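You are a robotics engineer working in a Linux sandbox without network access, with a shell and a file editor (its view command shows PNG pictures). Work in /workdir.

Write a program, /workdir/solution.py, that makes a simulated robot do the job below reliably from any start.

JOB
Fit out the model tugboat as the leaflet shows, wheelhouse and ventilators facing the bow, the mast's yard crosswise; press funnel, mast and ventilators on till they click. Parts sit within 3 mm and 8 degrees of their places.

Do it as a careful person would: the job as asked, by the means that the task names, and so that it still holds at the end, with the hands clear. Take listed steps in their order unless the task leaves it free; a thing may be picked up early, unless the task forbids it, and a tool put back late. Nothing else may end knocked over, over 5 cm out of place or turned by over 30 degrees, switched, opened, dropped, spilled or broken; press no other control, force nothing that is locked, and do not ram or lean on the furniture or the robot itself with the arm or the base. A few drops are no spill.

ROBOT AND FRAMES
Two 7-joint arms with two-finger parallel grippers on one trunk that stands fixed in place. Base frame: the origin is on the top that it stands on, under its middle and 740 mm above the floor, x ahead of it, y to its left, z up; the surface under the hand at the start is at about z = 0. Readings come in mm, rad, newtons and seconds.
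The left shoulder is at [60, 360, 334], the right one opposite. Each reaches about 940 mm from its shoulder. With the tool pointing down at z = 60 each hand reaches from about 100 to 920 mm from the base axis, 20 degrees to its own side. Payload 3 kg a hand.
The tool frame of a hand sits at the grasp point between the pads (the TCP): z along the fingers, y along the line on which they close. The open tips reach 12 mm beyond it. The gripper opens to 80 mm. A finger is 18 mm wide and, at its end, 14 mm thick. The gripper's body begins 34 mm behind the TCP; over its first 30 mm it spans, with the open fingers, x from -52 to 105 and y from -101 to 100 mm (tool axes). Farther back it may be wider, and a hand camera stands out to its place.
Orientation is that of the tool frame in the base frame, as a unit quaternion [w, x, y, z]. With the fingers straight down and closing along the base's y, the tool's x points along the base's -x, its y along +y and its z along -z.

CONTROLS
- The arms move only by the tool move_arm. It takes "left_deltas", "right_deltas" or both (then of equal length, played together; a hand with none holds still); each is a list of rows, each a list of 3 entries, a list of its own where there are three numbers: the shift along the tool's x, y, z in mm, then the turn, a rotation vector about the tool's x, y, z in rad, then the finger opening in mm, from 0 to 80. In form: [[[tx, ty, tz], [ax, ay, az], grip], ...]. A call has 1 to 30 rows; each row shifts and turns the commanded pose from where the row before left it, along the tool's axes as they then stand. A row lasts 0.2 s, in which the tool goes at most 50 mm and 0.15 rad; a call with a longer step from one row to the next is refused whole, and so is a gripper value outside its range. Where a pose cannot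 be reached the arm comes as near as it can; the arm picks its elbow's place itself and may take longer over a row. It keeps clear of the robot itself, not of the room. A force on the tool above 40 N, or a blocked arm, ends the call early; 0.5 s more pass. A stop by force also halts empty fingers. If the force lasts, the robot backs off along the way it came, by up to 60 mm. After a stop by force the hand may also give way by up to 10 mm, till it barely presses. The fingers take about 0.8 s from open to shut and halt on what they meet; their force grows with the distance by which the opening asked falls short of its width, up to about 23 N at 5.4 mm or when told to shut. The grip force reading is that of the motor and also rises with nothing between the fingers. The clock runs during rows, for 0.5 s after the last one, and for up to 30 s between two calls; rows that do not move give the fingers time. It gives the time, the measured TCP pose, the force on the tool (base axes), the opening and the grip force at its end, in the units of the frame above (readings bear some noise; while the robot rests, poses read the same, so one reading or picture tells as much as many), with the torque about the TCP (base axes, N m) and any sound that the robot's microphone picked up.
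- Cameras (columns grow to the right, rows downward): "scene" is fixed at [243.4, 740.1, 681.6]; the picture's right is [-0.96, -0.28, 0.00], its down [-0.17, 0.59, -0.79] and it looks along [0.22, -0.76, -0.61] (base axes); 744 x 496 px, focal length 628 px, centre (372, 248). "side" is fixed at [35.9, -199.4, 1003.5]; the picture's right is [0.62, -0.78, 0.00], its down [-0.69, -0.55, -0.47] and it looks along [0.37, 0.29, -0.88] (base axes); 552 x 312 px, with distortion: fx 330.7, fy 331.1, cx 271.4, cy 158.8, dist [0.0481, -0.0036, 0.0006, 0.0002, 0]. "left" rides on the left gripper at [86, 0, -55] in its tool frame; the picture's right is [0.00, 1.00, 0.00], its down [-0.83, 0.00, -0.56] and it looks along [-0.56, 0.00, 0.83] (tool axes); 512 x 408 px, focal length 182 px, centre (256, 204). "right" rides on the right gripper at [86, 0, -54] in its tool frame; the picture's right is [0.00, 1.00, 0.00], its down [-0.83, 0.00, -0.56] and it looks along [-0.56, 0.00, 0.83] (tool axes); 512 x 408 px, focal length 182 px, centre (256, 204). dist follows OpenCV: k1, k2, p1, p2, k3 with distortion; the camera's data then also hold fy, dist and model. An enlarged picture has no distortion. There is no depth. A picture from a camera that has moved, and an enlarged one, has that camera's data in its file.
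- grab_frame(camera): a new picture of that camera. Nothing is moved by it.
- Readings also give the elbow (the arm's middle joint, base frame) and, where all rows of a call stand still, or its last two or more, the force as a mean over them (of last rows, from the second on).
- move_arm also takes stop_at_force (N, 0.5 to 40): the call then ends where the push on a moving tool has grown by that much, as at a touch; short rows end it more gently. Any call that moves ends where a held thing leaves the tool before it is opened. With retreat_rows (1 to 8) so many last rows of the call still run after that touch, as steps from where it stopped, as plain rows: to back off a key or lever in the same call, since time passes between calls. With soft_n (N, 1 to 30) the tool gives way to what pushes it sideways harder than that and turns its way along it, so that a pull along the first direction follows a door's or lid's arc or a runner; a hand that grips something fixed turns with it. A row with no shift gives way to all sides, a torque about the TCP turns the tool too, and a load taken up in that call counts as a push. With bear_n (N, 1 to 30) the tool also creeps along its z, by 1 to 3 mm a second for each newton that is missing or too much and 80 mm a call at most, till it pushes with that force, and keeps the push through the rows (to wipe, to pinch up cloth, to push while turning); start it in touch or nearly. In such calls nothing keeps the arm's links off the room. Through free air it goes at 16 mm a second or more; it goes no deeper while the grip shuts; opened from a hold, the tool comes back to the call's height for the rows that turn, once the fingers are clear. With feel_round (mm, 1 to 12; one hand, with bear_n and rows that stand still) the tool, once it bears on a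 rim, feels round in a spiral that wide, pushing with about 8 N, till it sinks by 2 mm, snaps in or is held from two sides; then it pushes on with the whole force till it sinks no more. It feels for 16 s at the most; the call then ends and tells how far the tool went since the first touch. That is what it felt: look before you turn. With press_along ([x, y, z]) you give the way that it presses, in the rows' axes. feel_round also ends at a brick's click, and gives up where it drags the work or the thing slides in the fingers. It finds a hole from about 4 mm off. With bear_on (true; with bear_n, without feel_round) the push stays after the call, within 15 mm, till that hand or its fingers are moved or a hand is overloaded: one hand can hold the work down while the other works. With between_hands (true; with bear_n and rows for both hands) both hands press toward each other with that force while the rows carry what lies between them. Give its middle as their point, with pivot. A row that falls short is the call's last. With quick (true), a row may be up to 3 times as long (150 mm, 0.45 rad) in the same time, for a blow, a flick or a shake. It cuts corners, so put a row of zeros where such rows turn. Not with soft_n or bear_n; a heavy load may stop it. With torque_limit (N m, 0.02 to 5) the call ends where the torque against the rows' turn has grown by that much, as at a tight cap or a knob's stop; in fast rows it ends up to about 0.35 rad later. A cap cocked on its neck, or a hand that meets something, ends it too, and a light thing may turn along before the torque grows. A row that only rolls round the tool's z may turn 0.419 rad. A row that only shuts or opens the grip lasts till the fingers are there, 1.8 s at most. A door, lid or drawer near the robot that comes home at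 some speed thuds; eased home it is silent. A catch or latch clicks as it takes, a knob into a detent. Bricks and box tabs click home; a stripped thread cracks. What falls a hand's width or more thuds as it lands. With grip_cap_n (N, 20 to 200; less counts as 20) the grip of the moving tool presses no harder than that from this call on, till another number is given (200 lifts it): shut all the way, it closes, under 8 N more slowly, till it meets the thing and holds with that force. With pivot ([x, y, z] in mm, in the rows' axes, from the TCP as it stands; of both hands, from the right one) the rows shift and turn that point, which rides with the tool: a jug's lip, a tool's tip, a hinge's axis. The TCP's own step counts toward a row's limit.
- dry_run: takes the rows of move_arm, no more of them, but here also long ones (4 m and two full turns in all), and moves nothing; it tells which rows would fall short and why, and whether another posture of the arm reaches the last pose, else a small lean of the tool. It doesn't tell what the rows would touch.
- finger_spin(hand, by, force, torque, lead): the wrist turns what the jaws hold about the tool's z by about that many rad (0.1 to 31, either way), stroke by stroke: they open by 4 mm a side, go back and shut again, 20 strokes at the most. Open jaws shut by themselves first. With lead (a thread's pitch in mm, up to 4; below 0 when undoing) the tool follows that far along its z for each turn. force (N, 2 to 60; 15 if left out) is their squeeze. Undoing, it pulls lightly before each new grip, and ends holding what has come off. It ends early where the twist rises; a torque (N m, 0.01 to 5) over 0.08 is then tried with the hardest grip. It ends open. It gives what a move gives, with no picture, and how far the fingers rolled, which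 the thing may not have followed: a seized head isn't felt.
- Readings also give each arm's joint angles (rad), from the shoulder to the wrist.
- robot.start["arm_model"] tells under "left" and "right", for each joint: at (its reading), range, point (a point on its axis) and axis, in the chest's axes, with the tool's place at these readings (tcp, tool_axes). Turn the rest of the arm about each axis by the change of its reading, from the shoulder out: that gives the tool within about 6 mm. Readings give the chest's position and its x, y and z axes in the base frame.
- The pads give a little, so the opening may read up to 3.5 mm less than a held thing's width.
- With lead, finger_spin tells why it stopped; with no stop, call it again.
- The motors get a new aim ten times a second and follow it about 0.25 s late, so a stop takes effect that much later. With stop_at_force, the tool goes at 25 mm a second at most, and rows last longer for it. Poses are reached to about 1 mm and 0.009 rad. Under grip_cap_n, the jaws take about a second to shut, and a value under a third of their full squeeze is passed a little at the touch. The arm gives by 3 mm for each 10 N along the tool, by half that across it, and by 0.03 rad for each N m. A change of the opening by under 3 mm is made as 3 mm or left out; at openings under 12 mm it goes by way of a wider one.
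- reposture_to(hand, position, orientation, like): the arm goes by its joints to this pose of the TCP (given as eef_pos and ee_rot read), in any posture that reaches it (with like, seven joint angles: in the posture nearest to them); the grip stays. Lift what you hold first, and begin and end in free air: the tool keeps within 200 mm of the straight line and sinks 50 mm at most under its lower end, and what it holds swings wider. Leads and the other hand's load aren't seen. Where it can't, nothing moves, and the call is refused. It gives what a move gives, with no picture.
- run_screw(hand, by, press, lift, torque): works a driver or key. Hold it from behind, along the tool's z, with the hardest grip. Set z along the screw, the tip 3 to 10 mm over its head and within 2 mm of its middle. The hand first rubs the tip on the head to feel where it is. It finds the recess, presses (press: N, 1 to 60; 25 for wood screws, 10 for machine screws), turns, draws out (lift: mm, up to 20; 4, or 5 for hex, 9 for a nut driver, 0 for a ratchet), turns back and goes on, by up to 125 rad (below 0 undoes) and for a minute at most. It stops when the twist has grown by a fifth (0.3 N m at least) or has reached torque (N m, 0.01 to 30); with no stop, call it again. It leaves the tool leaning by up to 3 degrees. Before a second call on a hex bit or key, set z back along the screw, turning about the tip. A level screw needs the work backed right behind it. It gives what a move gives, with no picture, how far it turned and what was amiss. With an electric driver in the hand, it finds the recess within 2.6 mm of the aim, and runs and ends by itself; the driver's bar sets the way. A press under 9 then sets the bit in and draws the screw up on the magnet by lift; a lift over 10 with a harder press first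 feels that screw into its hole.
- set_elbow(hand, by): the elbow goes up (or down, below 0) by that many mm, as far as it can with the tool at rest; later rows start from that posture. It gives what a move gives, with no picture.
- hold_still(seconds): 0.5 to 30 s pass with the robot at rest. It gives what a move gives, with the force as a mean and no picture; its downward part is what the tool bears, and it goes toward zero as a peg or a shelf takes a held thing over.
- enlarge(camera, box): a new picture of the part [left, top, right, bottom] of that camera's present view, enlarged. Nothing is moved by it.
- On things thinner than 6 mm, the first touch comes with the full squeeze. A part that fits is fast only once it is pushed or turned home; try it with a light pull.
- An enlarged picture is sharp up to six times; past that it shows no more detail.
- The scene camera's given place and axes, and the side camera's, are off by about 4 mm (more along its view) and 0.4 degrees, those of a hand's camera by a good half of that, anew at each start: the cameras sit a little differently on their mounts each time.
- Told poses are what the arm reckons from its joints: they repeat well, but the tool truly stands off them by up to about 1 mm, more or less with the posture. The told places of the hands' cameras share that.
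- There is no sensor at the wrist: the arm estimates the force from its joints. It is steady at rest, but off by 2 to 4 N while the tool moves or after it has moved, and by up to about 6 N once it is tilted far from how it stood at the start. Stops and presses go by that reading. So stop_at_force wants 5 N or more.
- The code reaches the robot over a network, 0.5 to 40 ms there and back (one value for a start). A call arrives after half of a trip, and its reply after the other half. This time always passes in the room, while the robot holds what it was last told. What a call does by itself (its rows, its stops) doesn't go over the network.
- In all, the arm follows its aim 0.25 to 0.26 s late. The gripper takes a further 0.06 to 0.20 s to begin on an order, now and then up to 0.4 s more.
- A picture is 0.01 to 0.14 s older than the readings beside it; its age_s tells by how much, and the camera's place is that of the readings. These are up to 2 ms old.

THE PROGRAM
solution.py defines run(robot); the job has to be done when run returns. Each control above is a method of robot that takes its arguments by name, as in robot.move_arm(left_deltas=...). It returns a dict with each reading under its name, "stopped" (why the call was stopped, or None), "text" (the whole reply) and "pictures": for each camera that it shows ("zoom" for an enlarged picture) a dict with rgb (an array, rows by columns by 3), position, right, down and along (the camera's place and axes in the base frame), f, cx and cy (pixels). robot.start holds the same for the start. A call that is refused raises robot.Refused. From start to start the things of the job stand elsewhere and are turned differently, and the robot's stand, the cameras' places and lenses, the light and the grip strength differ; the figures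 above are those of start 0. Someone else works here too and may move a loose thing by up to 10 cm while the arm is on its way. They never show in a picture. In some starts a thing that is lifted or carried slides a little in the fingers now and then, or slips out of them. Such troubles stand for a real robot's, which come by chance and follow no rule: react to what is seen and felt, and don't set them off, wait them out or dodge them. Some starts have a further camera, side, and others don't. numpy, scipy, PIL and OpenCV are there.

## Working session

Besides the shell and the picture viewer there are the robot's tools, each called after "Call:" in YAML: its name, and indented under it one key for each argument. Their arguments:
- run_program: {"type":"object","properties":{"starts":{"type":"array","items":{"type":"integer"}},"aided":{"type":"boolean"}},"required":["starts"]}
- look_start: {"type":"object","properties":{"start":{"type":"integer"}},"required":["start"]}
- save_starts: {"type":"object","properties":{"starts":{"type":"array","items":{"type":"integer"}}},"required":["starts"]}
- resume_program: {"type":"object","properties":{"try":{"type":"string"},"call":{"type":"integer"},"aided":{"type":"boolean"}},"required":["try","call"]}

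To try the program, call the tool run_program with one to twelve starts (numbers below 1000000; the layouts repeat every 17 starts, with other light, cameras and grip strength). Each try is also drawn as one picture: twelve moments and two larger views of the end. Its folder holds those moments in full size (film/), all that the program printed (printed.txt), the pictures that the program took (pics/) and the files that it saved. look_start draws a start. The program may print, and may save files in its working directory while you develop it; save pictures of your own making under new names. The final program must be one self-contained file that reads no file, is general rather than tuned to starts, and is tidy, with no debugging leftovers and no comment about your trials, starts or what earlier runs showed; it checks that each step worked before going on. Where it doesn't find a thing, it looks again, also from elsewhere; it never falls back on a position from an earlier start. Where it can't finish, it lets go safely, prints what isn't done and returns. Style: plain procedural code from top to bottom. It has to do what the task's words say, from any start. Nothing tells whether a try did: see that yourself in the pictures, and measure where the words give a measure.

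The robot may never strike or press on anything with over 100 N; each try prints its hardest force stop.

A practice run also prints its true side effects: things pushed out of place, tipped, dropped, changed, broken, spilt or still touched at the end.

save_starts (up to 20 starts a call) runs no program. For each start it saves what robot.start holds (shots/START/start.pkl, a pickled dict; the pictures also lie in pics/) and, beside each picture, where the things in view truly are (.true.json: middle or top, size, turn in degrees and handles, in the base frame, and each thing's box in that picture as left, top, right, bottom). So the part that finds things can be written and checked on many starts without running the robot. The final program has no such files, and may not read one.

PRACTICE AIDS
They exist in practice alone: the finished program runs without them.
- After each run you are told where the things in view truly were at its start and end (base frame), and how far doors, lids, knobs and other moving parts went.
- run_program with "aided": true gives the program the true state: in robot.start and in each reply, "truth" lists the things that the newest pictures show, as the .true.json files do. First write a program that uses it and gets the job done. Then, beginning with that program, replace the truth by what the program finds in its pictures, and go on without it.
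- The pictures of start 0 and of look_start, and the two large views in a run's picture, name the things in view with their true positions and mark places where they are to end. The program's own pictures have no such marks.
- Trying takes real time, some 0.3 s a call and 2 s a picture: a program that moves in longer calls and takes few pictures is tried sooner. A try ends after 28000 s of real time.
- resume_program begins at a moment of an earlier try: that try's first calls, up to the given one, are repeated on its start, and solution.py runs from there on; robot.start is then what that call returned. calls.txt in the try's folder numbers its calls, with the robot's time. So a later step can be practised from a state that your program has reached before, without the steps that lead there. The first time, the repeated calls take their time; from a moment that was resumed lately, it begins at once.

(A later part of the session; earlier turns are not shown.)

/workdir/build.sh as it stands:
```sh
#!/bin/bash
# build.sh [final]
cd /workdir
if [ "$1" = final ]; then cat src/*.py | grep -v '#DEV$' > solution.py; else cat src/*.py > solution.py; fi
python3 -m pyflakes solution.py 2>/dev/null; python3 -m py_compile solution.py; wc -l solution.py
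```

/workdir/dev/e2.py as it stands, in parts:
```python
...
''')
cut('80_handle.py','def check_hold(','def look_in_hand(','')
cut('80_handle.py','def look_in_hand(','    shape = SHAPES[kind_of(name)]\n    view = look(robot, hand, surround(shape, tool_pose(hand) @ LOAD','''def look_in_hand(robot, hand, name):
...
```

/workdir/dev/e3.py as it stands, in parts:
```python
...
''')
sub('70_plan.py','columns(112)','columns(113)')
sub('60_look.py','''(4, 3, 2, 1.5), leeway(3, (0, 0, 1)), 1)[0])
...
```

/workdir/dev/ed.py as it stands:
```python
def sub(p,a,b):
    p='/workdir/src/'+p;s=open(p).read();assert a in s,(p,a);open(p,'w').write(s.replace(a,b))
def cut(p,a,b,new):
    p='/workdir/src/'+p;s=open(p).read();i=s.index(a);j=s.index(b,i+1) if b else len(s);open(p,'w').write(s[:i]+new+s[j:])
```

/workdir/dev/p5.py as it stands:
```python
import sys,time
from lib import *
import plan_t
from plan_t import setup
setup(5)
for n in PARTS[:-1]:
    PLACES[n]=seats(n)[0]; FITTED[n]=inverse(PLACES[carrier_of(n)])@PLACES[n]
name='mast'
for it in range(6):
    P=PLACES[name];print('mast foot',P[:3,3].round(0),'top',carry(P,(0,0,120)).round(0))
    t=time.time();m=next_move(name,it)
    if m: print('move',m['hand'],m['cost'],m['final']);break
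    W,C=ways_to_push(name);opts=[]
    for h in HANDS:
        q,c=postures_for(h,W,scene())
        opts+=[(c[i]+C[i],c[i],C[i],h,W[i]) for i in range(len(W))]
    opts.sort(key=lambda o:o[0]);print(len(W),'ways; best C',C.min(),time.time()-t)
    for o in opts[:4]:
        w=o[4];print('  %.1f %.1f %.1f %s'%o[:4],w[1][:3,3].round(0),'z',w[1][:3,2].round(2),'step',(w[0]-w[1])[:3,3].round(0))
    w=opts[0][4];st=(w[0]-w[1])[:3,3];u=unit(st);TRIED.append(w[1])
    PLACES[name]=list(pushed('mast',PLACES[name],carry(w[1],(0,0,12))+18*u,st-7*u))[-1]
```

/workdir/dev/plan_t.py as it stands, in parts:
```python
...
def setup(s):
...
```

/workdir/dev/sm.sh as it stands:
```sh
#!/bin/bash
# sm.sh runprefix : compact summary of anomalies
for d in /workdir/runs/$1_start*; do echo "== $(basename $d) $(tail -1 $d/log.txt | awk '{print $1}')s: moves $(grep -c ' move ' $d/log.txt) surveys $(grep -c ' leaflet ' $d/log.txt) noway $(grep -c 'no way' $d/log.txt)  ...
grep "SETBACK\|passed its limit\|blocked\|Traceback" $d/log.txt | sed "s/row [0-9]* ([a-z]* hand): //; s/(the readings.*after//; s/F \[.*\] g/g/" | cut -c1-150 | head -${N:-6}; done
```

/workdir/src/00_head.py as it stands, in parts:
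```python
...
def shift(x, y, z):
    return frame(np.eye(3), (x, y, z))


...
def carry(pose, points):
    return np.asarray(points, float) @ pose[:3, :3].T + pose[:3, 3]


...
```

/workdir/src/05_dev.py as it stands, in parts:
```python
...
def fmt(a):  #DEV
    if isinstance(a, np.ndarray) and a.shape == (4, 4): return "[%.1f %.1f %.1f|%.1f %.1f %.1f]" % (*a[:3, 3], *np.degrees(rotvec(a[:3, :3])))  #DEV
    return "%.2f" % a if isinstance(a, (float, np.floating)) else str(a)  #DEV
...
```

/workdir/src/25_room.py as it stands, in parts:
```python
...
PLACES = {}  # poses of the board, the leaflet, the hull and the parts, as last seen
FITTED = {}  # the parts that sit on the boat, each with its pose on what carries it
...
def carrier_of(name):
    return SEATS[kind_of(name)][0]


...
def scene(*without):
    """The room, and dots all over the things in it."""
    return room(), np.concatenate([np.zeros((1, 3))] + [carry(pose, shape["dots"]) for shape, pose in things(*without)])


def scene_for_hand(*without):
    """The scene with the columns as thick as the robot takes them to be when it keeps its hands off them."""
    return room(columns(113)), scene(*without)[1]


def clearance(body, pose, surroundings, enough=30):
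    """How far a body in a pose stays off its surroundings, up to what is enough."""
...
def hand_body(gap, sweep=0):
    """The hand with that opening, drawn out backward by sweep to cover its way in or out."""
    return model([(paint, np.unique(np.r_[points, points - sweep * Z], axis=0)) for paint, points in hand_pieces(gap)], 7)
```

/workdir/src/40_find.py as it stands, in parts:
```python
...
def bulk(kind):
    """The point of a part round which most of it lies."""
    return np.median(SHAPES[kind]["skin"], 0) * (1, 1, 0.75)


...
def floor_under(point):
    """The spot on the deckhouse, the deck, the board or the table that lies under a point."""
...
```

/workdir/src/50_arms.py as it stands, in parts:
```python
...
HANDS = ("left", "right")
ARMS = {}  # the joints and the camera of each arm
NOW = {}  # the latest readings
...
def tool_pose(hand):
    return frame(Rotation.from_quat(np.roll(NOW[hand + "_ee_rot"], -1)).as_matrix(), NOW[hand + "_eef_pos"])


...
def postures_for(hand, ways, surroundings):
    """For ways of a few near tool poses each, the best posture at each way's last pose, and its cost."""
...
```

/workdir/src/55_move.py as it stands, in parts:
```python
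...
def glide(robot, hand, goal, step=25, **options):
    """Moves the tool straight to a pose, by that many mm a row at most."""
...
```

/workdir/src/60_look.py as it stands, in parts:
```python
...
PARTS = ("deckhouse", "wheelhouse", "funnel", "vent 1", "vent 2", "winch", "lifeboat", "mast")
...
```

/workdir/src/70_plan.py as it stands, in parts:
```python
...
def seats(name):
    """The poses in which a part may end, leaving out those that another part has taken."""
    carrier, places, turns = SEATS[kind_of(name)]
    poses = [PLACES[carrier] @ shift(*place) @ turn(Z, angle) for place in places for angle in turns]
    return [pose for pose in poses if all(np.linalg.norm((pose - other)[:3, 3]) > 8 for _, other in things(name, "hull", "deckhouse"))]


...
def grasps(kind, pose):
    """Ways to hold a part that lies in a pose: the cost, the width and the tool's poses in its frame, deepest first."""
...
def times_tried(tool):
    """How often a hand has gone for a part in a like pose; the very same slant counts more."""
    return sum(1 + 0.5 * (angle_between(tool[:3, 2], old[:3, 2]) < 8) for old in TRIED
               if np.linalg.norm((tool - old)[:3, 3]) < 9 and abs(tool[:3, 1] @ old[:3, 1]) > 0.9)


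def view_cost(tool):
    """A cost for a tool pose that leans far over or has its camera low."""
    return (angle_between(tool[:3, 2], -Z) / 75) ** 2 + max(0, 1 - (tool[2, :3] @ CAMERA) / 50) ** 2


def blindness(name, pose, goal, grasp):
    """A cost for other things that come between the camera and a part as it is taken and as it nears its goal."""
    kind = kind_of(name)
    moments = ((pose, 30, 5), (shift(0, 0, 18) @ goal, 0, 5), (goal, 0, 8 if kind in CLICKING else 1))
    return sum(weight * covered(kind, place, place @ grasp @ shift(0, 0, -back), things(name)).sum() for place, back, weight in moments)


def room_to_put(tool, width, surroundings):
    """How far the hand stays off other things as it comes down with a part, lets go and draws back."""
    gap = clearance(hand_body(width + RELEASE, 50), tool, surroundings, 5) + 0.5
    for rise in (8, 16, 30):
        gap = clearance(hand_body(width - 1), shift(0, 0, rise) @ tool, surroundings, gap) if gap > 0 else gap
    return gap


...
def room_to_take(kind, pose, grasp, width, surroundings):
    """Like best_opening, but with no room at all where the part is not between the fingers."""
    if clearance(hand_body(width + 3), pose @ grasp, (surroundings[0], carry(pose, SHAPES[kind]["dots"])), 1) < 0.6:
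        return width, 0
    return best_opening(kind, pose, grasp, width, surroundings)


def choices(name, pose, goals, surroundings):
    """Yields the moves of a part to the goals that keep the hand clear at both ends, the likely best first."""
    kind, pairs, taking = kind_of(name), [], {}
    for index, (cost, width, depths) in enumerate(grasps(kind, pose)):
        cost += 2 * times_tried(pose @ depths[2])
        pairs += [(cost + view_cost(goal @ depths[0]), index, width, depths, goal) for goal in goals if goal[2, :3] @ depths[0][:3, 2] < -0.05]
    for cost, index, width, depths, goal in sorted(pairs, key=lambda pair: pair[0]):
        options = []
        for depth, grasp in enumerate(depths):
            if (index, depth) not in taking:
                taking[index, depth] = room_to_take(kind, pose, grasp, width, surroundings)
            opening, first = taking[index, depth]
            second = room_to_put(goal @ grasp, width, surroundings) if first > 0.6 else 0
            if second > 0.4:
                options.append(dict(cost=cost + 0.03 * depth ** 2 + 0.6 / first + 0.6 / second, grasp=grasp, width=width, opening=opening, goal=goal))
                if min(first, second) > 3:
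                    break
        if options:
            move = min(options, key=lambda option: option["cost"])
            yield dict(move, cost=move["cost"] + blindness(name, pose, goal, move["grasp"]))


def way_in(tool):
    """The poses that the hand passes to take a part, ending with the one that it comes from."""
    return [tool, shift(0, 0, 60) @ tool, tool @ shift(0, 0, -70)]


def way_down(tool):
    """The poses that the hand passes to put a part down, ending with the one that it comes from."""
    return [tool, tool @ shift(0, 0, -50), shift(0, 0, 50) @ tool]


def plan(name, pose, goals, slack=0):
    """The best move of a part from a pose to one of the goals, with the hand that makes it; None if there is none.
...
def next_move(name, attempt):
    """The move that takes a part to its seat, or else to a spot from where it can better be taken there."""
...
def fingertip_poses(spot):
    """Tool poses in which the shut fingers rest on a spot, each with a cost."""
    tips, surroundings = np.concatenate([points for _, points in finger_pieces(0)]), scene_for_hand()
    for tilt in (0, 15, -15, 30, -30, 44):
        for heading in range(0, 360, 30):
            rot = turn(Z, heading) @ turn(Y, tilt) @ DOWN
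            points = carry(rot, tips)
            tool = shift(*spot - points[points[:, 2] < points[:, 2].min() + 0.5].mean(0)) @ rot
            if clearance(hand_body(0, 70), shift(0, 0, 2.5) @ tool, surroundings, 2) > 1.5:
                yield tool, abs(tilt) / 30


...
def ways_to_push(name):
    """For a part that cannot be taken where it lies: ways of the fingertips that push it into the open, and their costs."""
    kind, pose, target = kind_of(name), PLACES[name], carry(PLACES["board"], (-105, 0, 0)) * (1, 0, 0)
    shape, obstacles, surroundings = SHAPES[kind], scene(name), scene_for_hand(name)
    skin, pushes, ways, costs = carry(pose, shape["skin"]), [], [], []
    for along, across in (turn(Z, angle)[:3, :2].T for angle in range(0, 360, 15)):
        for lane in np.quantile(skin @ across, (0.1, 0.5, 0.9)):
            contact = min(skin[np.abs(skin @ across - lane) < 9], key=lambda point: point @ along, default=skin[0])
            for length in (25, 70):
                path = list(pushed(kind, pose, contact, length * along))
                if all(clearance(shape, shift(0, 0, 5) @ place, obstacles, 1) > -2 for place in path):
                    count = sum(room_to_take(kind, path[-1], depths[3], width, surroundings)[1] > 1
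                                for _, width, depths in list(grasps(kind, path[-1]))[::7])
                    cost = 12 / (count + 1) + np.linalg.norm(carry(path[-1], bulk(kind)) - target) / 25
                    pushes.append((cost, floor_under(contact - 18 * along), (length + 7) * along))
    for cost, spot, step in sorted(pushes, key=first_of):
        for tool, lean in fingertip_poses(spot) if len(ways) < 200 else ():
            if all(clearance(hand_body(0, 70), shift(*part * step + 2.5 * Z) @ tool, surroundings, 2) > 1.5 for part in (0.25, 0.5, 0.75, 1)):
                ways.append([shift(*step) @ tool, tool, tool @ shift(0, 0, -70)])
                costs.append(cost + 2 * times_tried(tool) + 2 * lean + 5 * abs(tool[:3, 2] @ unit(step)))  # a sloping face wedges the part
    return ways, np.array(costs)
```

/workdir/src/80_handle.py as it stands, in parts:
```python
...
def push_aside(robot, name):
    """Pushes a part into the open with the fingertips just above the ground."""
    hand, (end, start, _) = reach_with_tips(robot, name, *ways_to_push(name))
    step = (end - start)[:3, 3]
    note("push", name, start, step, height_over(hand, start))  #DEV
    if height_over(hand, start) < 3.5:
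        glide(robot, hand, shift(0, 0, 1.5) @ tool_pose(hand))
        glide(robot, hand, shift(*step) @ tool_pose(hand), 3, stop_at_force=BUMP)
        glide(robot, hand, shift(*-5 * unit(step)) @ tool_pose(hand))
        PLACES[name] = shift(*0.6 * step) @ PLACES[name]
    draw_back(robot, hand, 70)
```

```bash
cd /workdir/dev; export OMP_NUM_THREADS=1 OPENBLAS_NUM_THREADS=1; cat > e_tmp.py <<'EOF'
from ed import *
sub('70_plan.py', '''def blindness(''', '''def reach_cost(tool):
    """A cost for a tool pose that puts the wrist too near to or too far from both shoulders."""
    spans = [np.linalg.norm(carry(tool, (0, 0, -190)) - ARMS[hand]["point"][1]) for hand in HANDS]
    return 0.1 * min(max(320 - span, span - 740, 0) for span in spans)


def blindness(''')
sub('70_plan.py', '''        cost += 2 * times_tried(pose @ depths[2])
''', '''        cost += 2 * times_tried(pose @ depths[2]) + reach_cost(pose @ depths[2])
''')
sub('70_plan.py', '''                    count = sum(room_to_take(kind, path[-1], depths[3], width, surroundings)[1] > 1
                                for _, width, depths in list(grasps(kind, path[-1]))[::7])
                    cost = 12 / (count + 1) + np.linalg.norm(carry(path[-1], bulk(kind)) - target) / 25
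                    pushes.append((cost, floor_under(contact - 18 * along), (length + 7) * along))
''', '''                    count = sum(room_to_take(kind, path[-1], depths[3], width, surroundings)[1] > 1
                                for _, width, depths in list(grasps(kind, path[-1]))[::7] if reach_cost(path[-1] @ depths[3]) < 1)
                    cost = 12 / (count + 1) + np.linalg.norm(carry(path[-1], bulk(kind)) - target) / 25
                    spot = floor_under(contact - 18 * along)
                    spot[2] = max(spot[2], floor_under(contact + length * along)[2])
                    pushes.append((cost, spot, (length + 7) * along))
''')
sub('70_plan.py', '''            if clearance(hand_body(0, 70), shift(0, 0, 2.5) @ tool, surroundings, 2) > 1.5:''',
 '''            if reach_cost(tool) < 4 and clearance(hand_body(0, 70), shift(0, 0, 2.5) @ tool, surroundings, 2) > 1.5:''')
sub('80_handle.py', '''        glide(robot, hand, shift(0, 0, 1.5) @ tool_pose(hand))
        glide(robot, hand, shift(*step)''', '''        glide(robot, hand, shift(0, 0, 1.5 if NOW["stopped"] else 5) @ tool_pose(hand))
        glide(robot, hand, shift(*step)''')
EOF
python3 e_tmp.py; rm e_tmp.py; cd ..; ./build.sh; cd dev; time timeout 500 python3 p5.py; cat ring_t.py | head -50
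```

```text
1952 solution.py
mast foot [ 236. -438.   17.] top [ 243. -318.   12.]
200 ways; best C 22.643867456417667 31.493924140930176
  25.1 0.7 24.4 right [ 221. -403.   22.] z [-0.69  0.   -0.72] step [ 54. -54.   0.]
  26.0 0.7 25.3 right [ 220. -404.   22.] z [-0.6   0.35 -0.72] step [ 54. -54.   0.]
  27.0 0.7 26.3 right [ 217. -411.   22.] z [-0.69  0.   -0.72] step [ 67. -39.   0.]
  27.5 0.7 26.7 right [ 217. -412.   22.] z [-0.6   0.35 -0.72] step [ 67. -39.   0.]
mast foot [ 298. -470.   17.] top [ 209. -391.   12.]
move right 3.6877781820778566 False
from mock import *
import builtins
def ring(s):
    setup(s);R=Mock();out=[]
    for h in HANDS: ARMS[h]['grip']=80
    g=globals();t=time.time()
    import lib
    lib.look=lambda robot,hand,pts:(hand,tool_pose(hand))
    lib.calllog=lambda a:None
    for att in (1,3,5):
        V=lib.survey_real(R,att)[::3];out.append(' '.join('%s%.0f'%(h[0],np.degrees(np.arctan2(-T[0,1],T[1,1]))) for h,T in V))
    return f'{s} {out} calls {R.n} t {R.t:.0f} cpu {time.time()-t:.0f}'
def spot(a):
    s,name,x,y,r,hd=a
    setup(s)
    for n in PARTS:
        if n in('deckhouse','wheelhouse','funnel'): PLACES[n]=seats(n)[0]
    PLACES[name]=shift(x,y,0)@turn(Z,hd)@RESTS[kind_of(name)][r];t=time.time()
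    if clearance(SHAPES[kind_of(name)],shift(0,0,2)@PLACES[name],scene(name))<-3: return f'{a} inside'
    W,C=viewpoints(name);v=min((postures_for(h,W,scene())[1]+C).min() for h in HANDS) if W else np.inf
    m=next_move(name,0);txt='%s%.0f%s'%(m['hand'][0],m['cost'],m['final']) if m else room_for(name,[])
    return f'{a} view {v:.1f} {txt} {time.time()-t:.0f}s'
if __name__=='__main__':
    if sys.argv[1]=='ring':
        for r in Pool(2).imap(ring,[0,1,7,9]): print(r,flush=True)
    else:
        A=[(13,'vent 1',69,3,2,196),(13,'vent 1',69,3,3,16),(13,'vent 1',69,3,2,106),(13,'vent 1',95,3,2,66),(13,'vent 1',95,43,2,116),(13,'vent 1',60,90,2,16),(6,'lifeboat',59,-51,1,199),(6,'lifeboat',59,-51,2,199),
           (10,'vent 1',20,150,2,30),(10,'vent 1',-20,-150,2,130),(10,'vent 1',120,240,2,30),(10,'vent 1',170,-330,2,80),]
        for r in Pool(2).imap(spot,A): print(r,flush=True)
real	0m41.126s
user	0m40.581s
sys	0m0.257s
```

```bash
cd /workdir/dev; export OMP_NUM_THREADS=1 OPENBLAS_NUM_THREADS=1; cp ../solution.py sol_025.py; time timeout 570 python3 plan_t.py 2 9 12 13 14 15 16 6 2>&1 | cut -c1-200
```

```text
2: de l1; wh l1; fu r4; ve push10 r3> l3; ve r3> r3; wi l3> l1; li l3; ma l2> r4
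9: de r1; wh r1; fu r3; ve away:winch push7 l3> r3; ve push12 r20^ l2; wi l1; li l2; ma l2> l4
12: de r2; wh l4; fu l3; ve r3; ve r4> r4> r6^ l2; wi l2> l1; li l4; ma push10 l6
13: de r1; wh l0; fu r1> r3; ve r2> l4; ve r4; wi l3> l1; li l2; ma l2> l3
14: de r1; wh l1; fu r3; ve r2> r4; ve r3^ l1^ l2; wi l1; li l4; ma r3
15: de r1; wh r2; fu r2; ve r1> r3; ve r1> r4; wi l4; li l1; ma l2> l4
16: de l2; wh l1; fu l3; ve r4; ve r1> r3; wi r1> r2> r9; li l1; ma l4
6: de r1; wh l1; fu r3; ve r3^ l1; ve r2> r4; wi r2; li l10> r2; ma l3
real	7m1.396s
user	12m52.888s
sys	0m0.829s
```

```bash
cd /workdir/dev; export OMP_NUM_THREADS=1 OPENBLAS_NUM_THREADS=1; cat > p8.py <<'EOF'
import sys,time
from lib import *
from plan_t import setup
s=int(sys.argv[1]);name=sys.argv[2]
setup(s);print(PLACES['hull'][:3,3])
for n in PARTS[:PARTS.index(name)]:
    PLACES[n]=seats(n)[0]; FITTED[n]=inverse(PLACES[carrier_of(n)])@PLACES[n]
for it in range(4):
    P=PLACES[name];print('at',fmt(P))
    d=plan(name,P,seats(name))
    if d:
        T=d['goal']@d['grasp'];T0=P@d['grasp']
        print(' direct',d['hand'],round(d['cost'],1),'take',fmt(T0),T0[:3,2].round(2),'put',T[:3,2].round(2),'blind',round(blindness(name,P,d['goal'],d['grasp']),1),'view',round(view_cost(T),1),'post',[postures_for(d['hand'],[w],scene(name))[1].round(1) for w in (way_in(T0),way_down(T))],'room',room_to_put(shift(0,0,0)@T,d['width'],scene_for_hand(name)),d['width'])
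    m=next_move(name,it);print(' move',m['hand'],m['cost'],m['final'])
    PLACES[name]=m['goal']
    if m['final']: break
EOF
(python3 p8.py 16 winch > /tmp/a.txt 2>&1 &  python3 p8.py 14 "vent 2" > /tmp/b.txt 2>&1; wait); cat /tmp/a.txt /tmp/b.txt
```

```text
[410.  41.  76.]
at [190.4 50.6 12.0|-19.7 -94.3 -18.1]
 move right 1.4843462841241648 False
at [230.8 57.5 21.0|-96.6 -55.8 -86.4]
 direct right 11.9 take [242.0 76.9 23.8|74.0 -128.2 23.3] [-0.29 -0.5  -0.82] put [ 0.    0.88 -0.48] blind 6.0 view 4.6 post [array([0.]), array([0.4])] room 5.5 34
 move right 1.6859901804887854 False
at [264.7 -18.1 21.0|-50.0 -86.5 -44.7]
 direct right 8.7 take [252.6 2.8 24.2|128.7 -74.3 53.3] [ 0.35 -0.61 -0.71] put [ 0.    0.78 -0.62] blind 1.0 view 3.2 post [array([3.1]), array([0.4])] room 5.5 34
 move right 8.653567023692974 True
[360. -59.  76.]
at [307.9 248.9 6.2|-36.1 -95.0 116.4]
 move right 2.8153432297338945 False
at [360.0 -160.0 76.0|0.0 0.0 30.0]
 move left 0.5151980320075986 False
at [360.0 -160.0 76.0|0.0 0.0 -30.0]
 direct left 2.0 take [360.0 -160.0 90.5|142.8 -109.6 0.0] [ 0.  0. -1.] put [ 0.  0. -1.] blind 1.0 view 0.0 post [array([0.4]), array([0.1])] room 3.0 13
 move left 1.9785751837854937 True
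```

Call:
run_program:
  starts: [107,102,103,104,105,106,109,110,111,113,114,115]

```text
start 107: the program ran to its end; ended at 1821 s after 1152 calls; force stops 0; side effects: none; picture: runs/025_start107/film.png
truly, at the start (base frame, mm): deckhouse middle [162.0, 124.0, 25.0], turned 24.0 degrees; wheelhouse middle [179.0, -144.0, 34.0], turned 95.0 degrees; towing winch middle [253.0, -113.0, 24.0], turned -65.0 degrees; lifeboat middle [283.0, -421.0, 23.0], turned 88.0 degrees; funnel middle [440.0, 61.0, 23.0], turned -160.0 degrees; cowl ventilator middle [335.0, 104.0, 16.0], turned -116.0 degrees; cowl ventilator middle [385.0, 109.0, 16.0], turned 122.0 degrees; mast middle [242.0, -378.0, 14.0], turned 31.0 degrees; tugboat leaflet middle [575.0, -159.0, 133.0], turned -90.0 degrees; tugboat hull middle [360.0, -159.0, 47.0], turned -90.0 degrees; green project board middle [305.0, -159.0, 9.0], turned -90.0 degrees
truly, at the end (base frame, mm): deckhouse middle [360.0, -149.0, 93.0], turned -90.0 degrees; wheelhouse middle [360.0, -106.0, 126.0], turned -90.0 degrees; towing winch middle [360.0, -239.0, 90.0], turned -90.0 degrees; lifeboat middle [360.0, -281.0, 89.0], turned -90.0 degrees; funnel middle [360.0, -157.0, 135.0], turned -52.0 degrees; cowl ventilator middle [346.0, -198.0, 120.0], turned -90.0 degrees; cowl ventilator middle [375.0, -198.0, 120.0], turned -89.0 degrees; mast middle [360.0, -53.0, 135.0], turned 90.0 degrees
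winch: it has left the fingers
lifeboat: it is no longer there
The tugboat is fitted out.

start 102: the program ran to its end; ended at 880 s after 644 calls; force stops 0; side effects: none; picture: runs/025_start102/film.png
truly, at the start (base frame, mm): deckhouse middle [242.0, 92.0, 27.0], turned 15.0 degrees; wheelhouse middle [288.0, -250.0, 34.0], turned 122.0 degrees; towing winch middle [446.0, -273.0, 24.0], turned 34.0 degrees; lifeboat middle [253.0, -137.0, 23.0], turned -148.0 degrees; funnel middle [406.0, 280.0, 20.0], turned 168.0 degrees; cowl ventilator middle [370.0, 265.0, 16.0], turned 126.0 degrees; cowl ventilator middle [256.0, 21.0, 16.0], turned 22.0 degrees; mast middle [237.0, -52.0, 14.0], turned -133.0 degrees; tugboat leaflet middle [614.0, 0.0, 133.0], turned -89.0 degrees; tugboat hull middle [410.0, -9.0, 47.0], turned -90.0 degrees; green project board middle [355.0, -9.0, 9.0], turned -90.0 degrees
truly, at the end (base frame, mm): deckhouse middle [410.0, 1.0, 93.0], turned -90.0 degrees; wheelhouse middle [411.0, 45.0, 126.0], turned -90.0 degrees; towing winch middle [410.0, -89.0, 90.0], turned 90.0 degrees; lifeboat middle [410.0, -131.0, 89.0], turned -90.0 degrees; funnel middle [410.0, -7.0, 135.0], turned 165.0 degrees; cowl ventilator middle [425.0, -47.0, 120.0], turned -90.0 degrees; cowl ventilator middle [395.0, -47.0, 120.0], turned -90.0 degrees; mast middle [410.0, 97.0, 135.0], turned 90.0 degrees
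winch: it has left the fingers
The tugboat is fitted out.

start 103: the program ran to its end; ended at 898 s after 665 calls; force stops 0; side effects: none; picture: runs/025_start103/film.png
truly, at the start (base frame, mm): deckhouse middle [307.0, 91.0, 27.0], turned -91.0 degrees; wheelhouse middle [198.0, 46.0, 30.0], turned 132.0 degrees; towing winch middle [508.0, -227.0, 20.0], turned 76.0 degrees; lifeboat middle [258.0, -167.0, 23.0], turned 30.0 degrees; funnel middle [335.0, 311.0, 23.0], turned -35.0 degrees; cowl ventilator middle [302.0, 215.0, 16.0], turned -140.0 degrees; cowl ventilator middle [438.0, 305.0, 16.0], turned -165.0 degrees; mast middle [395.0, -195.0, 14.0], turned 30.0 degrees; tugboat leaflet middle [619.0, 54.0, 133.0], turned -87.0 degrees; tugboat hull middle [410.0, 41.0, 47.0], turned -90.0 degrees
truly, at the end (base frame, mm): deckhouse middle [410.0, 51.0, 93.0], turned -90.0 degrees; wheelhouse middle [410.0, 94.0, 126.0], turned -90.0 degrees; towing winch middle [410.0, -39.0, 90.0], turned 90.0 degrees; lifeboat middle [411.0, -81.0, 89.0], turned -90.0 degrees; funnel middle [410.0, 43.0, 135.0], turned -58.0 degrees; cowl ventilator middle [395.0, 3.0, 120.0], turned -90.0 degrees; cowl ventilator middle [425.0, 3.0, 120.0], turned -90.0 degrees; mast middle [410.0, 147.0, 135.0], turned 89.0 degrees
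The tugboat is fitted out.

start 104: the program ran to its end; ended at 1140 s after 755 calls; force stops 0; side effects: none; picture: runs/025_start104/film.png
truly, at the start (base frame, mm): deckhouse middle [203.0, 52.0, 27.0], turned 106.0 degrees; wheelhouse middle [230.0, -229.0, 34.0], turned -162.0 degrees; towing winch middle [276.0, -129.0, 24.0], turned 75.0 degrees; lifeboat middle [226.0, -304.0, 23.0], turned -44.0 degrees; funnel middle [287.0, 195.0, 23.0], turned 24.0 degrees; cowl ventilator middle [277.0, -14.0, 16.0], turned -129.0 degrees; cowl ventilator middle [286.0, 47.0, 16.0], turned 0.0 degrees; mast middle [287.0, -308.0, 14.0], turned -96.0 degrees; tugboat leaflet middle [560.0, -102.0, 133.0], turned -91.0 degrees; tugboat hull middle [360.0, -59.0, 47.0], turned -90.0 degrees
truly, at the end (base frame, mm): deckhouse middle [360.0, -49.0, 93.0], turned -90.0 degrees; wheelhouse middle [360.0, -6.0, 126.0], turned -91.0 degrees; towing winch middle [360.0, -139.0, 90.0], turned 90.0 degrees; lifeboat middle [361.0, -181.0, 89.0], turned -90.0 degrees; funnel middle [360.0, -57.0, 135.0], turned -101.0 degrees; cowl ventilator middle [345.0, -97.0, 120.0], turned -90.0 degrees; cowl ventilator middle [375.0, -98.0, 120.0], turned -90.0 degrees; mast middle [360.0, 47.0, 135.0], turned 90.0 degrees
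The tugboat is fitted out.

start 105: the program ran to its end; ended at 1521 s after 1024 calls; force stops 0; side effects: none; picture: runs/025_start105/film.png
truly, at the start (base frame, mm): deckhouse middle [205.0, 221.0, 25.0], turned -108.0 degrees; wheelhouse middle [229.0, -58.0, 34.0], turned -39.0 degrees; towing winch middle [286.0, -212.0, 24.0], turned 138.0 degrees; lifeboat middle [306.0, -39.0, 23.0], turned 47.0 degrees; funnel middle [330.0, 175.0, 23.0], turned -84.0 degrees; cowl ventilator middle [174.0, 138.0, 7.0], turned 2.0 degrees; cowl ventilator middle [285.0, 97.0, 16.0], turned -151.0 degrees; mast middle [233.0, -232.0, 14.0], turned 118.0 degrees; tugboat leaflet middle [615.0, -29.0, 133.0], turned -89.0 degrees; tugboat hull middle [410.0, -9.0, 47.0], turned -90.0 degrees
truly, at the end (base frame, mm): deckhouse middle [410.0, 1.0, 93.0], turned -90.0 degrees; wheelhouse middle [410.0, 45.0, 126.0], turned -90.0 degrees; towing winch middle [410.0, -89.0, 90.0], turned 90.0 degrees; lifeboat middle [410.0, -131.0, 89.0], turned -90.0 degrees; funnel middle [410.0, -7.0, 135.0], turned -71.0 degrees; cowl ventilator middle [345.0, -247.0, 16.0], turned 129.0 degrees; cowl ventilator middle [425.0, -47.0, 120.0], turned -90.0 degrees; mast middle [410.0, 97.0, 135.0], turned 90.0 degrees
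vent 2: the fingers met something
Not done: vent 2 is not in its place

start 106: the program ran to its end; ended at 977 s after 633 calls; force stops 0; side effects: none; picture: runs/025_start106/film.png
truly, at the start (base frame, mm): deckhouse middle [418.0, 221.0, 26.0], turned -110.0 degrees; wheelhouse middle [484.0, -292.0, 34.0], turned -16.0 degrees; towing winch middle [332.0, -181.0, 24.0], turned -16.0 degrees; lifeboat middle [284.0, -291.0, 23.0], turned -97.0 degrees; funnel middle [156.0, -22.0, 14.0], turned 2.0 degrees; cowl ventilator middle [220.0, -80.0, 16.0], turned -11.0 degrees; cowl ventilator middle [224.0, 211.0, 16.0], turned -67.0 degrees; mast middle [258.0, -186.0, 14.0], turned -97.0 degrees; tugboat leaflet middle [627.0, -29.0, 133.0], turned -91.0 degrees; tugboat hull middle [410.0, -59.0, 47.0], turned -90.0 degrees; green project board middle [355.0, -59.0, 9.0], turned -90.0 degrees
truly, at the end (base frame, mm): deckhouse middle [410.0, -49.0, 93.0], turned -90.0 degrees; wheelhouse middle [410.0, -6.0, 126.0], turned -90.0 degrees; towing winch middle [410.0, -139.0, 90.0], turned 89.0 degrees; lifeboat middle [411.0, -181.0, 89.0], turned -90.0 degrees; funnel middle [410.0, -57.0, 135.0], turned 129.0 degrees; cowl ventilator middle [396.0, -98.0, 120.0], turned -89.0 degrees; cowl ventilator middle [426.0, -97.0, 120.0], turned -90.0 degrees; mast middle [410.0, 47.0, 135.0], turned 90.0 degrees
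The tugboat is fitted out.

start 109: the program ran to its end; ended at 1150 s after 798 calls; force stops 1, the hardest at 40 N; side effects: none; picture: runs/025_start109/film.png
truly, at the start (base frame, mm): deckhouse middle [205.0, -16.0, 25.0], turned 164.0 degrees; wheelhouse middle [475.0, -396.0, 31.0], turned -55.0 degrees; towing winch middle [204.0, -228.0, 21.0], turned 131.0 degrees; lifeboat middle [370.0, -399.0, 18.0], turned 36.0 degrees; funnel middle [512.0, 242.0, 14.0], turned -107.0 degrees; cowl ventilator middle [264.0, 86.0, 16.0], turned -71.0 degrees; cowl ventilator middle [233.0, 123.0, 16.0], turned 172.0 degrees; mast middle [329.0, -280.0, 14.0], turned -51.0 degrees; tugboat leaflet middle [614.0, -96.0, 133.0], turned -89.0 degrees; tugboat hull middle [410.0, -109.0, 47.0], turned -90.0 degrees; green project board middle [355.0, -109.0, 9.0], turned -90.0 degrees
truly, at the end (base frame, mm): deckhouse middle [409.0, -100.0, 93.0], turned -91.0 degrees; wheelhouse middle [409.0, -57.0, 126.0], turned -91.0 degrees; towing winch middle [408.0, -190.0, 90.0], turned 89.0 degrees; lifeboat middle [407.0, -231.0, 89.0], turned -91.0 degrees; funnel middle [408.0, -108.0, 135.0], turned -122.0 degrees; cowl ventilator middle [423.0, -148.0, 120.0], turned -90.0 degrees; cowl ventilator middle [393.0, -148.0, 120.0], turned -91.0 degrees; mast middle [410.0, -4.0, 135.0], turned 89.0 degrees
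deckhouse: it is no longer there
lifeboat: it has slid too far in the fingers
The tugboat is fitted out.

start 110: the program ran to its end; ended at 1564 s after 996 calls; force stops 0; side effects: none; picture: runs/025_start110/film.png
truly, at the start (base frame, mm): deckhouse middle [179.0, -20.0, 27.0], turned -115.0 degrees; wheelhouse middle [198.0, -307.0, 34.0], turned 167.0 degrees; towing winch middle [247.0, -209.0, 24.0], turned -128.0 degrees; lifeboat middle [186.0, -191.0, 23.0], turned 173.0 degrees; funnel middle [322.0, 188.0, 23.0], turned -80.0 degrees; cowl ventilator middle [169.0, 153.0, 16.0], turned -125.0 degrees; cowl ventilator middle [221.0, 221.0, 13.0], turned 101.0 degrees; mast middle [395.0, -326.0, 14.0], turned -91.0 degrees; tugboat leaflet middle [569.0, -40.0, 133.0], turned -87.0 degrees; tugboat hull middle [360.0, -59.0, 47.0], turned -90.0 degrees; green project board middle [305.0, -59.0, 9.0], turned -90.0 degrees
truly, at the end (base frame, mm): deckhouse middle [363.0, -53.0, 93.0], turned -90.0 degrees; wheelhouse middle [363.0, -9.0, 126.0], turned -90.0 degrees; towing winch middle [363.0, -143.0, 90.0], turned 88.0 degrees; lifeboat middle [363.0, -185.0, 89.0], turned -90.0 degrees; funnel middle [363.0, -61.0, 135.0], turned -60.0 degrees; cowl ventilator middle [378.0, -101.0, 120.0], turned -90.0 degrees; cowl ventilator middle [348.0, -101.0, 120.0], turned -90.0 degrees; mast middle [363.0, 43.0, 135.0], turned 90.0 degrees
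Not done: vent 1 was not heard to click

start 111: the program ran to its end; ended at 3384 s after 1949 calls; force stops 0; side effects: none; picture: runs/025_start111/film.png
truly, at the start (base frame, mm): deckhouse middle [175.0, 59.0, 27.0], turned 141.0 degrees; wheelhouse middle [262.0, 171.0, 34.0], turned -50.0 degrees; towing winch middle [273.0, 36.0, 24.0], turned 20.0 degrees; lifeboat middle [181.0, -170.0, 23.0], turned 99.0 degrees; funnel middle [177.0, 256.0, 23.0], turned -76.0 degrees; cowl ventilator middle [277.0, -11.0, 16.0], turned 129.0 degrees; cowl ventilator middle [154.0, 203.0, 12.0], turned 180.0 degrees; mast middle [250.0, -195.0, 14.0], turned -70.0 degrees; tugboat leaflet middle [569.0, -37.0, 133.0], turned -93.0 degrees; tugboat hull middle [360.0, -9.0, 47.0], turned -90.0 degrees
truly, at the end (base frame, mm): deckhouse middle [360.0, 0.0, 93.0], turned -90.0 degrees; wheelhouse middle [360.0, 44.0, 126.0], turned -90.0 degrees; towing winch middle [360.0, -90.0, 90.0], turned 90.0 degrees; lifeboat middle [360.0, -132.0, 89.0], turned -90.0 degrees; funnel middle [360.0, -8.0, 135.0], turned 54.0 degrees; cowl ventilator middle [345.0, -48.0, 120.0], turned -89.0 degrees; cowl ventilator middle [359.0, -111.0, 94.0], turned 92.0 degrees; mast middle [360.0, 96.0, 135.0], turned 90.0 degrees
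wheelhouse: it is no longer there
vent 1: it has slid too far in the fingers
vent 1: it has left the fingers
vent 1: no arm gets there
vent 1: it has slid too far in the fingers
vent 1: the fingers met something
vent 1: it is no longer there
vent 1: no arm gets there
vent 1: no arm gets there
vent 2: it has slid too far in the fingers
mast: no arm gets there
Not done: vent 1 is not in its place

start 113: the program ran to its end; ended at 1273 s after 844 calls; force stops 0; side effects: none; picture: runs/025_start113/film.png
truly, at the start (base frame, mm): deckhouse middle [245.0, 50.0, 27.0], turned 162.0 degrees; wheelhouse middle [328.0, 217.0, 34.0], turned 94.0 degrees; towing winch middle [239.0, -239.0, 24.0], turned -39.0 degrees; lifeboat middle [287.0, -125.0, 23.0], turned 109.0 degrees; funnel middle [254.0, 158.0, 23.0], turned -80.0 degrees; cowl ventilator middle [460.0, 273.0, 12.0], turned 117.0 degrees; cowl ventilator middle [200.0, 193.0, 11.0], turned -180.0 degrees; mast middle [201.0, -154.0, 10.0], turned -168.0 degrees; tugboat leaflet middle [615.0, -15.0, 133.0], turned -89.0 degrees; tugboat hull middle [410.0, -9.0, 47.0], turned -90.0 degrees; green project board middle [355.0, -9.0, 9.0], turned -90.0 degrees
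truly, at the end (base frame, mm): deckhouse middle [410.0, 1.0, 93.0], turned -90.0 degrees; wheelhouse middle [410.0, 44.0, 126.0], turned -90.0 degrees; towing winch middle [411.0, -89.0, 90.0], turned -90.0 degrees; lifeboat middle [410.0, -131.0, 89.0], turned -90.0 degrees; funnel middle [410.0, -7.0, 135.0], turned -70.0 degrees; cowl ventilator middle [425.0, -48.0, 120.0], turned -90.0 degrees; cowl ventilator middle [395.0, -48.0, 120.0], turned -89.0 degrees; mast middle [410.0, 97.0, 135.0], turned 89.0 degrees
vent 1: it has left the fingers
vent 2: it is no longer there
lifeboat: it has slid too far in the fingers
mast: it has left the fingers
Not done: mast is not in its place

start 114: the program ran to its end; ended at 2000 s after 1209 calls; force stops 0; side effects: none; picture: runs/025_start114/film.png
truly, at the start (base frame, mm): deckhouse middle [130.0, 84.0, 27.0], turned -129.0 degrees; wheelhouse middle [99.0, -65.0, 30.0], turned -128.0 degrees; towing winch middle [244.0, -276.0, 24.0], turned 98.0 degrees; lifeboat middle [193.0, -184.0, 23.0], turned 16.0 degrees; funnel middle [224.0, 212.0, 23.0], turned -81.0 degrees; cowl ventilator middle [235.0, 260.0, 16.0], turned 142.0 degrees; cowl ventilator middle [269.0, 286.0, 7.0], turned 101.0 degrees; mast middle [117.0, -172.0, 12.0], turned -116.0 degrees; tugboat leaflet middle [519.0, 11.0, 133.0], turned -87.0 degrees; tugboat hull middle [310.0, -9.0, 47.0], turned -90.0 degrees; green project board middle [255.0, -9.0, 9.0], turned -90.0 degrees
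truly, at the end (base frame, mm): deckhouse middle [310.0, 1.0, 93.0], turned -90.0 degrees; wheelhouse middle [311.0, 45.0, 126.0], turned -90.0 degrees; towing winch middle [310.0, -89.0, 90.0], turned -90.0 degrees; lifeboat middle [310.0, -131.0, 89.0], turned -90.0 degrees; funnel middle [310.0, -7.0, 135.0], turned -94.0 degrees; cowl ventilator middle [296.0, -47.0, 120.0], turned -90.0 degrees; cowl ventilator middle [326.0, -47.0, 120.0], turned -91.0 degrees; mast middle [310.0, 97.0, 135.0], turned 90.0 degrees
funnel: it is no longer there
vent 1: no arm gets there
vent 1: no arm gets there
vent 1: no arm gets there
vent 1: no arm gets there
vent 1: it has slid too far in the fingers
The tugboat is fitted out.

start 115: the program ran to its end; ended at 1345 s after 898 calls; force stops 0; side effects: none; picture: runs/025_start115/film.png
truly, at the start (base frame, mm): deckhouse middle [373.0, 248.0, 27.0], turned 156.0 degrees; wheelhouse middle [315.0, -258.0, 34.0], turned -27.0 degrees; towing winch middle [328.0, -102.0, 24.0], turned 97.0 degrees; lifeboat middle [261.0, -250.0, 23.0], turned 172.0 degrees; funnel middle [264.0, 259.0, 23.0], turned -118.0 degrees; cowl ventilator middle [205.0, 77.0, 11.0], turned 119.0 degrees; cowl ventilator middle [221.0, 255.0, 16.0], turned 113.0 degrees; mast middle [209.0, -177.0, 11.0], turned 175.0 degrees; tugboat leaflet middle [619.0, -16.0, 133.0], turned -91.0 degrees; tugboat hull middle [410.0, -9.0, 47.0], turned -90.0 degrees; green project board middle [355.0, -9.0, 9.0], turned -90.0 degrees
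truly, at the end (base frame, mm): deckhouse middle [410.0, 1.0, 93.0], turned -90.0 degrees; wheelhouse middle [410.0, 45.0, 126.0], turned -90.0 degrees; towing winch middle [410.0, -89.0, 90.0], turned -92.0 degrees; lifeboat middle [410.0, -131.0, 89.0], turned -90.0 degrees; funnel middle [410.0, -7.0, 135.0], turned -110.0 degrees; cowl ventilator middle [395.0, -47.0, 120.0], turned -90.0 degrees; cowl ventilator middle [425.0, -47.0, 120.0], turned -90.0 degrees; mast middle [410.0, 97.0, 135.0], turned 90.0 degrees
vent 1: it has left the fingers
vent 2: it has slid too far in the fingers
mast: it has left the fingers
mast: it has left the fingers
The tugboat is fitted out.
```

```bash
cd /workdir/dev; N=14 ./sm.sh 025 | cut -c1-160
```

```text
== 025_start102 2103s: moves 10 surveys 2 noway 0 pushes 0 feel 0 bumps 0
1655 SETBACK winch it has left the fingers
== 025_start103 1687s: moves 10 surveys 1 noway 0 pushes 0 feel 1 bumps 0
== 025_start104 2274s: moves 13 surveys 1 noway 0 pushes 1 feel 0 bumps 0
== 025_start105 3572s: moves 11 surveys 4 noway 0 pushes 0 feel 0 bumps 0
1983 SETBACK vent 2 the fingers met something
== 025_start106 2498s: moves 10 surveys 1 noway 0 pushes 0 feel 0 bumps 0
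== 025_start107 3682s: moves 19 surveys 5 noway 0 pushes 3 feel 1 bumps 1
2104 SETBACK winch it has left the fingers
2504 SETBACK lifeboat it is no longer there
== 025_start109 2781s: moves 13 surveys 2 noway 0 pushes 0 feel 2 bumps 0
 703 SETBACK deckhouse it is no longer there
1768 ! mov l t631.9 [200.1 -226.5 29.6|157.8 58.2 6.9] g 14.80  the force on the tool passed its limit at 40 N   
2246 SETBACK lifeboat it has slid too far in the fingers
== 025_start110 3400s: moves 11 surveys 1 noway 0 pushes 0 feel 0 bumps 0
== 025_start111 6315s: moves 29 surveys 10 noway 1 pushes 4 feel 1 bumps 0
1173 SETBACK wheelhouse it is no longer there
1691 SETBACK vent 1 it has slid too far in the fingers
1849 SETBACK vent 1 it has left the fingers
1987 SETBACK vent 1 no arm gets there
2319 SETBACK vent 1 it has slid too far in the fingers
2890 SETBACK vent 1 the fingers met something
3947 SETBACK vent 1 it is no longer there
4284 SETBACK vent 1 no arm gets there
4373 SETBACK vent 1 no arm gets there
5366 SETBACK vent 2 it has slid too far in the fingers
6099 SETBACK mast no arm gets there
== 025_start113 3060s: moves 13 surveys 4 noway 0 pushes 0 feel 2 bumps 0
1639 SETBACK vent 1 it has left the fingers
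2007 SETBACK vent 2 it is no longer there
2523 SETBACK lifeboat it has slid too far in the fingers
2711 SETBACK mast it has left the fingers
== 025_start114 3838s: moves 21 surveys 3 noway 6 pushes 2 feel 1 bumps 0
 779 SETBACK funnel it is no longer there
1458 SETBACK vent 1 no arm gets there
1657 SETBACK vent 1 no arm gets there
1784 SETBACK vent 1 no arm gets there
2013 SETBACK vent 1 no arm gets there
2415 SETBACK vent 1 it has slid too far in the fingers
== 025_start115 2811s: moves 15 surveys 4 noway 0 pushes 0 feel 0 bumps 0
1432 SETBACK vent 1 it has left the fingers
1682 SETBACK vent 2 it has slid too far in the fingers
2451 SETBACK mast it has left the fingers
2569 SETBACK mast it has left the fingers
```

```bash
cd /workdir/dev; cat > ww.sh <<'EOF'
#!/bin/bash
# ww.sh rundir from to [exclude]
awk -v a=$2 -v b=$3 '$1>=a && $1<=b' /workdir/runs/$1/log.txt | grep -v '^ *[0-9]* ~' | grep -v "${4:-home_in\|grasp off\| carrier \| near \|before tak\|in hand}" | sed "s/'grasp.*'width'/w/; s/'opening'/o/; s/'//g; s/row [0-9]* ([a-z]* hand): //; s/the force on the tool changed.*/touch/; s/stop_at_force/s/" | cut -c1-${W:-160}
EOF
chmod +x ww.sh; grep "vent" ../runs/025_start105/log.txt | awk '$1<1000' | cut -c1-120; ./ww.sh 025_start105 1850 3100
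```

```text
1886 ! mov r t641.9 [411.8 -119.0 90.2|-64.0 -91.1 -47.7] F [ 1.6 -2.5  2.4] g 11.50 {s: 6} touch
1905 inspect vent 2 0.76 [415.9 -110.4 75.6|0.4 0.3 -7.0]
1913 move vent 2 {cost: 2.83, w: 13, o: 27, goal: [394.7 -47.5 101.6|-0.5 -0.0 89.7], hand: left, final: True}
1967 ! mov l t689.5 [417.4 -111.5 94.6|151.4 -97.4 0.4] F [-0.9  1.6  0.4] g 26.60 {s: 8} touch
1982 ! mov l t696.2 [417.8 -111.8 113.8|151.4 -97.2 0.5] F [-0.8  0.5 -1.3] g 16.80 {s: 8} touch
1983 SETBACK vent 2 the fingers met something
2001 inspect vent 2 0.13 [406.7 -91.7 82.4|20.8 -115.2 127.0]
2076 leaflet 0.77 [165.5 -23.1 0.0|0.0 0.0 1.5]
2165 inspect vent 2 0.22 [490.3 138.3 32.5|-127.6 -15.9 -28.9]
2192 inspect vent 2 0.23 [383.3 57.2 116.8|29.0 5.9 -86.3]
2213 inspect vent 2 0.38 [528.9 81.0 2.7|23.4 -11.5 -69.4]
2231 inspect vent 2 0.31 [380.7 71.9 124.8|78.0 38.0 -41.9]
2379 inspect vent 2 0.16 [295.8 -133.5 15.2|-82.1 -3.5 -2.8]
2409 inspect vent 2 0.15 [661.3 199.6 18.2|76.5 -95.8 -22.5]
2461 leaflet 0.71 [166.6 -22.7 0.0|0.0 0.0 1.6]
2556 inspect vent 2 0.37 [533.8 -230.9 7.8|-79.9 26.2 37.6]
2575 inspect vent 2 0.27 [446.8 115.7 15.5|85.6 -2.5 2.6]
2589 inspect vent 2 0.68 [424.9 -46.4 103.7|-0.3 -0.1 90.4]
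2603 inspect vent 2 0.22 [375.8 -49.5 106.3|-88.2 -7.2 -8.4]
2750 inspect vent 2 0.09 [75.6 2.4 12.3|9.1 -113.4 80.0]
2809 leaflet 0.71 [164.9 -22.9 0.0|0.0 0.0 1.4]
2905 inspect vent 2 0.41 [385.9 18.1 107.5|69.2 59.3 77.6]
2924 inspect vent 2 0.39 [530.1 -240.2 6.4|-83.8 -11.1 -2.4]
2954 inspect vent 2 0.31 [385.2 68.3 131.5|29.0 62.6 66.9]
2972 inspect vent 2 0.36 [384.5 -54.4 115.1|44.9 70.2 53.7]
```

```bash
cd /workdir/dev; awk '$1>=1955 && $1<=1990' ../runs/025_start105/log.txt | cut -c1-170; ls ../runs/025_start105 | grep "^s.*vent2" | head -30 | tr '\n' ' '; sed -n 1,30p data.py
```

```text
1955 ~ mov l t682.6 [416.7 -111.4 119.5|151.0 -97.3 0.4] F [-0.9  0.3 -1.4] g 26.60 {'stop_at_force': 8}  
1957 near vent 2 0.79 [-0.1 -0.2 0.1|-0.1 -0.0 0.4]
1958 ~ mov l t683.4 [416.9 -111.6 117.9|-151.1 97.4 -0.0] F [-1.   0.4 -1.7] g 26.60 {'stop_at_force': 10}  
1959 ~ mov l t684.1 [416.5 -110.6 118.4|151.3 -96.9 -0.2] F [-0.4  0.5 -1.5] g 26.60 {'stop_at_force': 10}  
1960 ~ mov l t684.8 [416.5 -110.8 118.8|151.3 -96.9 -0.2] F [-0.8  1.6 -0.6] g 26.60 {'stop_at_force': 10}  
1960 home_in [-0.5 0.1 -0.6|-0.3 0.0 -0.2]
1961 ~ mov l t685.9 [416.5 -110.8 118.8|151.3 -96.9 -0.2] F [-0.7  1.7 -0.6] g 26.60   
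1967 ! mov l t689.5 [417.4 -111.5 94.6|151.4 -97.4 0.4] F [-0.9  1.6  0.4] g 26.60 {'stop_at_force': 8} row 15 (left hand): the force on the tool changed by as much as wa
1969 ~ mov l t690.2 [417.3 -111.5 95.4|151.5 -97.2 0.4] F [-1.1  1.3 -1.4] g 26.60   
1971 ~ mov l t691.8 [416.4 -110.6 118.5|151.5 -97.2 0.4] F [-0.5  1.6 -1.2] g 26.60 {'stop_at_force': 10}  
1972 ~ mov l t692.5 [416.3 -112.1 117.6|150.8 -97.8 -0.4] F [ 0.7  1.1 -0.8] g 26.60 {'stop_at_force': 10}  
1973 ~ mov l t693.1 [417.1 -111.1 118.6|151.5 -97.3 0.4] F [-1.2  1.4 -1.5] g 26.60 {'stop_at_force': 10}  
1973 home_in [0.1 -0.3 -0.4|0.2 0.1 -0.0]
1976 ~ mov l t694.5 [417.1 -111.1 118.6|151.5 -97.3 0.4] F [-1.3  1.3 -1.2] g 17.10   
1982 ! mov l t696.2 [417.8 -111.8 113.8|151.4 -97.2 0.5] F [-0.8  0.5 -1.3] g 16.80 {'stop_at_force': 8} row 6 (left hand): the force on the tool changed by as much as wa
1983 ~ mov l t696.9 [416.9 -110.6 114.7|151.4 -97.2 0.5] F [-0.9  0.1 -1.7] g 16.80   
1983 SETBACK vent 2 the fingers met something
1988 ~ mov l t699.4 [416.9 -110.6 159.9|151.4 -97.2 0.5] F [-0.4  1.  -1.6] g 16.50 {'stop_at_force': 15}  
s032_vent2_inspect.jpg s097_vent2_inspect.jpg s098_vent2_take.jpg s099_vent2_near.jpg s100_vent2_open.jpg s101_vent2_hand.jpg s102_vent2_hand.jpg s104_vent2_inspect.jpg s105_vent2_take.jpg s106_vent2_near.jpg s108_vent2_inspect.jpg s122_vent2_inspect.jpg s124_vent2_inspect.jpg s126_vent2_inspect.jpg s128_vent2_inspect.jpg s148_vent2_inspect.jpg s150_vent2_inspect.jpg s164_vent2_inspect.jpg s166_vent2_inspect.jpg s168_vent2_inspect.jpg s170_vent2_inspect.jpg s190_vent2_inspect.jpg s204_vent2_inspect.jpg s206_vent2_inspect.jpg s208_vent2_inspect.jpg s210_vent2_inspect.jpg from lib import *
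def loadview(d,n):
    v=pickle.load(open(f'{d}/v{n:03d}.pkl','rb'));im=cv2.imdecode(v.pop('jpg'),1).astype(np.float32)
    v.update(size=np.array(im.shape[1::-1]),image=im,tint=tints(im)-(v['green'] if v['green'] is not None else 0),hands=[(solid(hand_pieces(v['gap'])[:9]),v['tool'])],n=n)
    return v
def datasets(): return [os.path.dirname(f) for f in sorted(glob.glob('/workdir/runs/01[13]_*/index.pkl'))]
def overlay(view,items,others=(),h=150):
    im=np.ascontiguousarray(np.clip(255*(view["image"][:,:,::-1]/255.*1.15)**0.7,0,255).astype(np.uint8))
    for shape,pose in items:
        if pose is None: continue
        for u,v in project(view,carry(pose,shape["edge"][visible_edges(shape,pose,view,list(others))]))[0]:
            cv2.circle(im,(int(u*16),int(v*16)),16,(255,0,255),-1,cv2.LINE_AA,4)
    return cv2.resize(im,None,fx=h/408,fy=h/408,interpolation=cv2.INTER_AREA)
def label(im,t):
    cv2.putText(im,t,(2,11),0,0.38,(0,255,255),1,cv2.LINE_AA);return im
```

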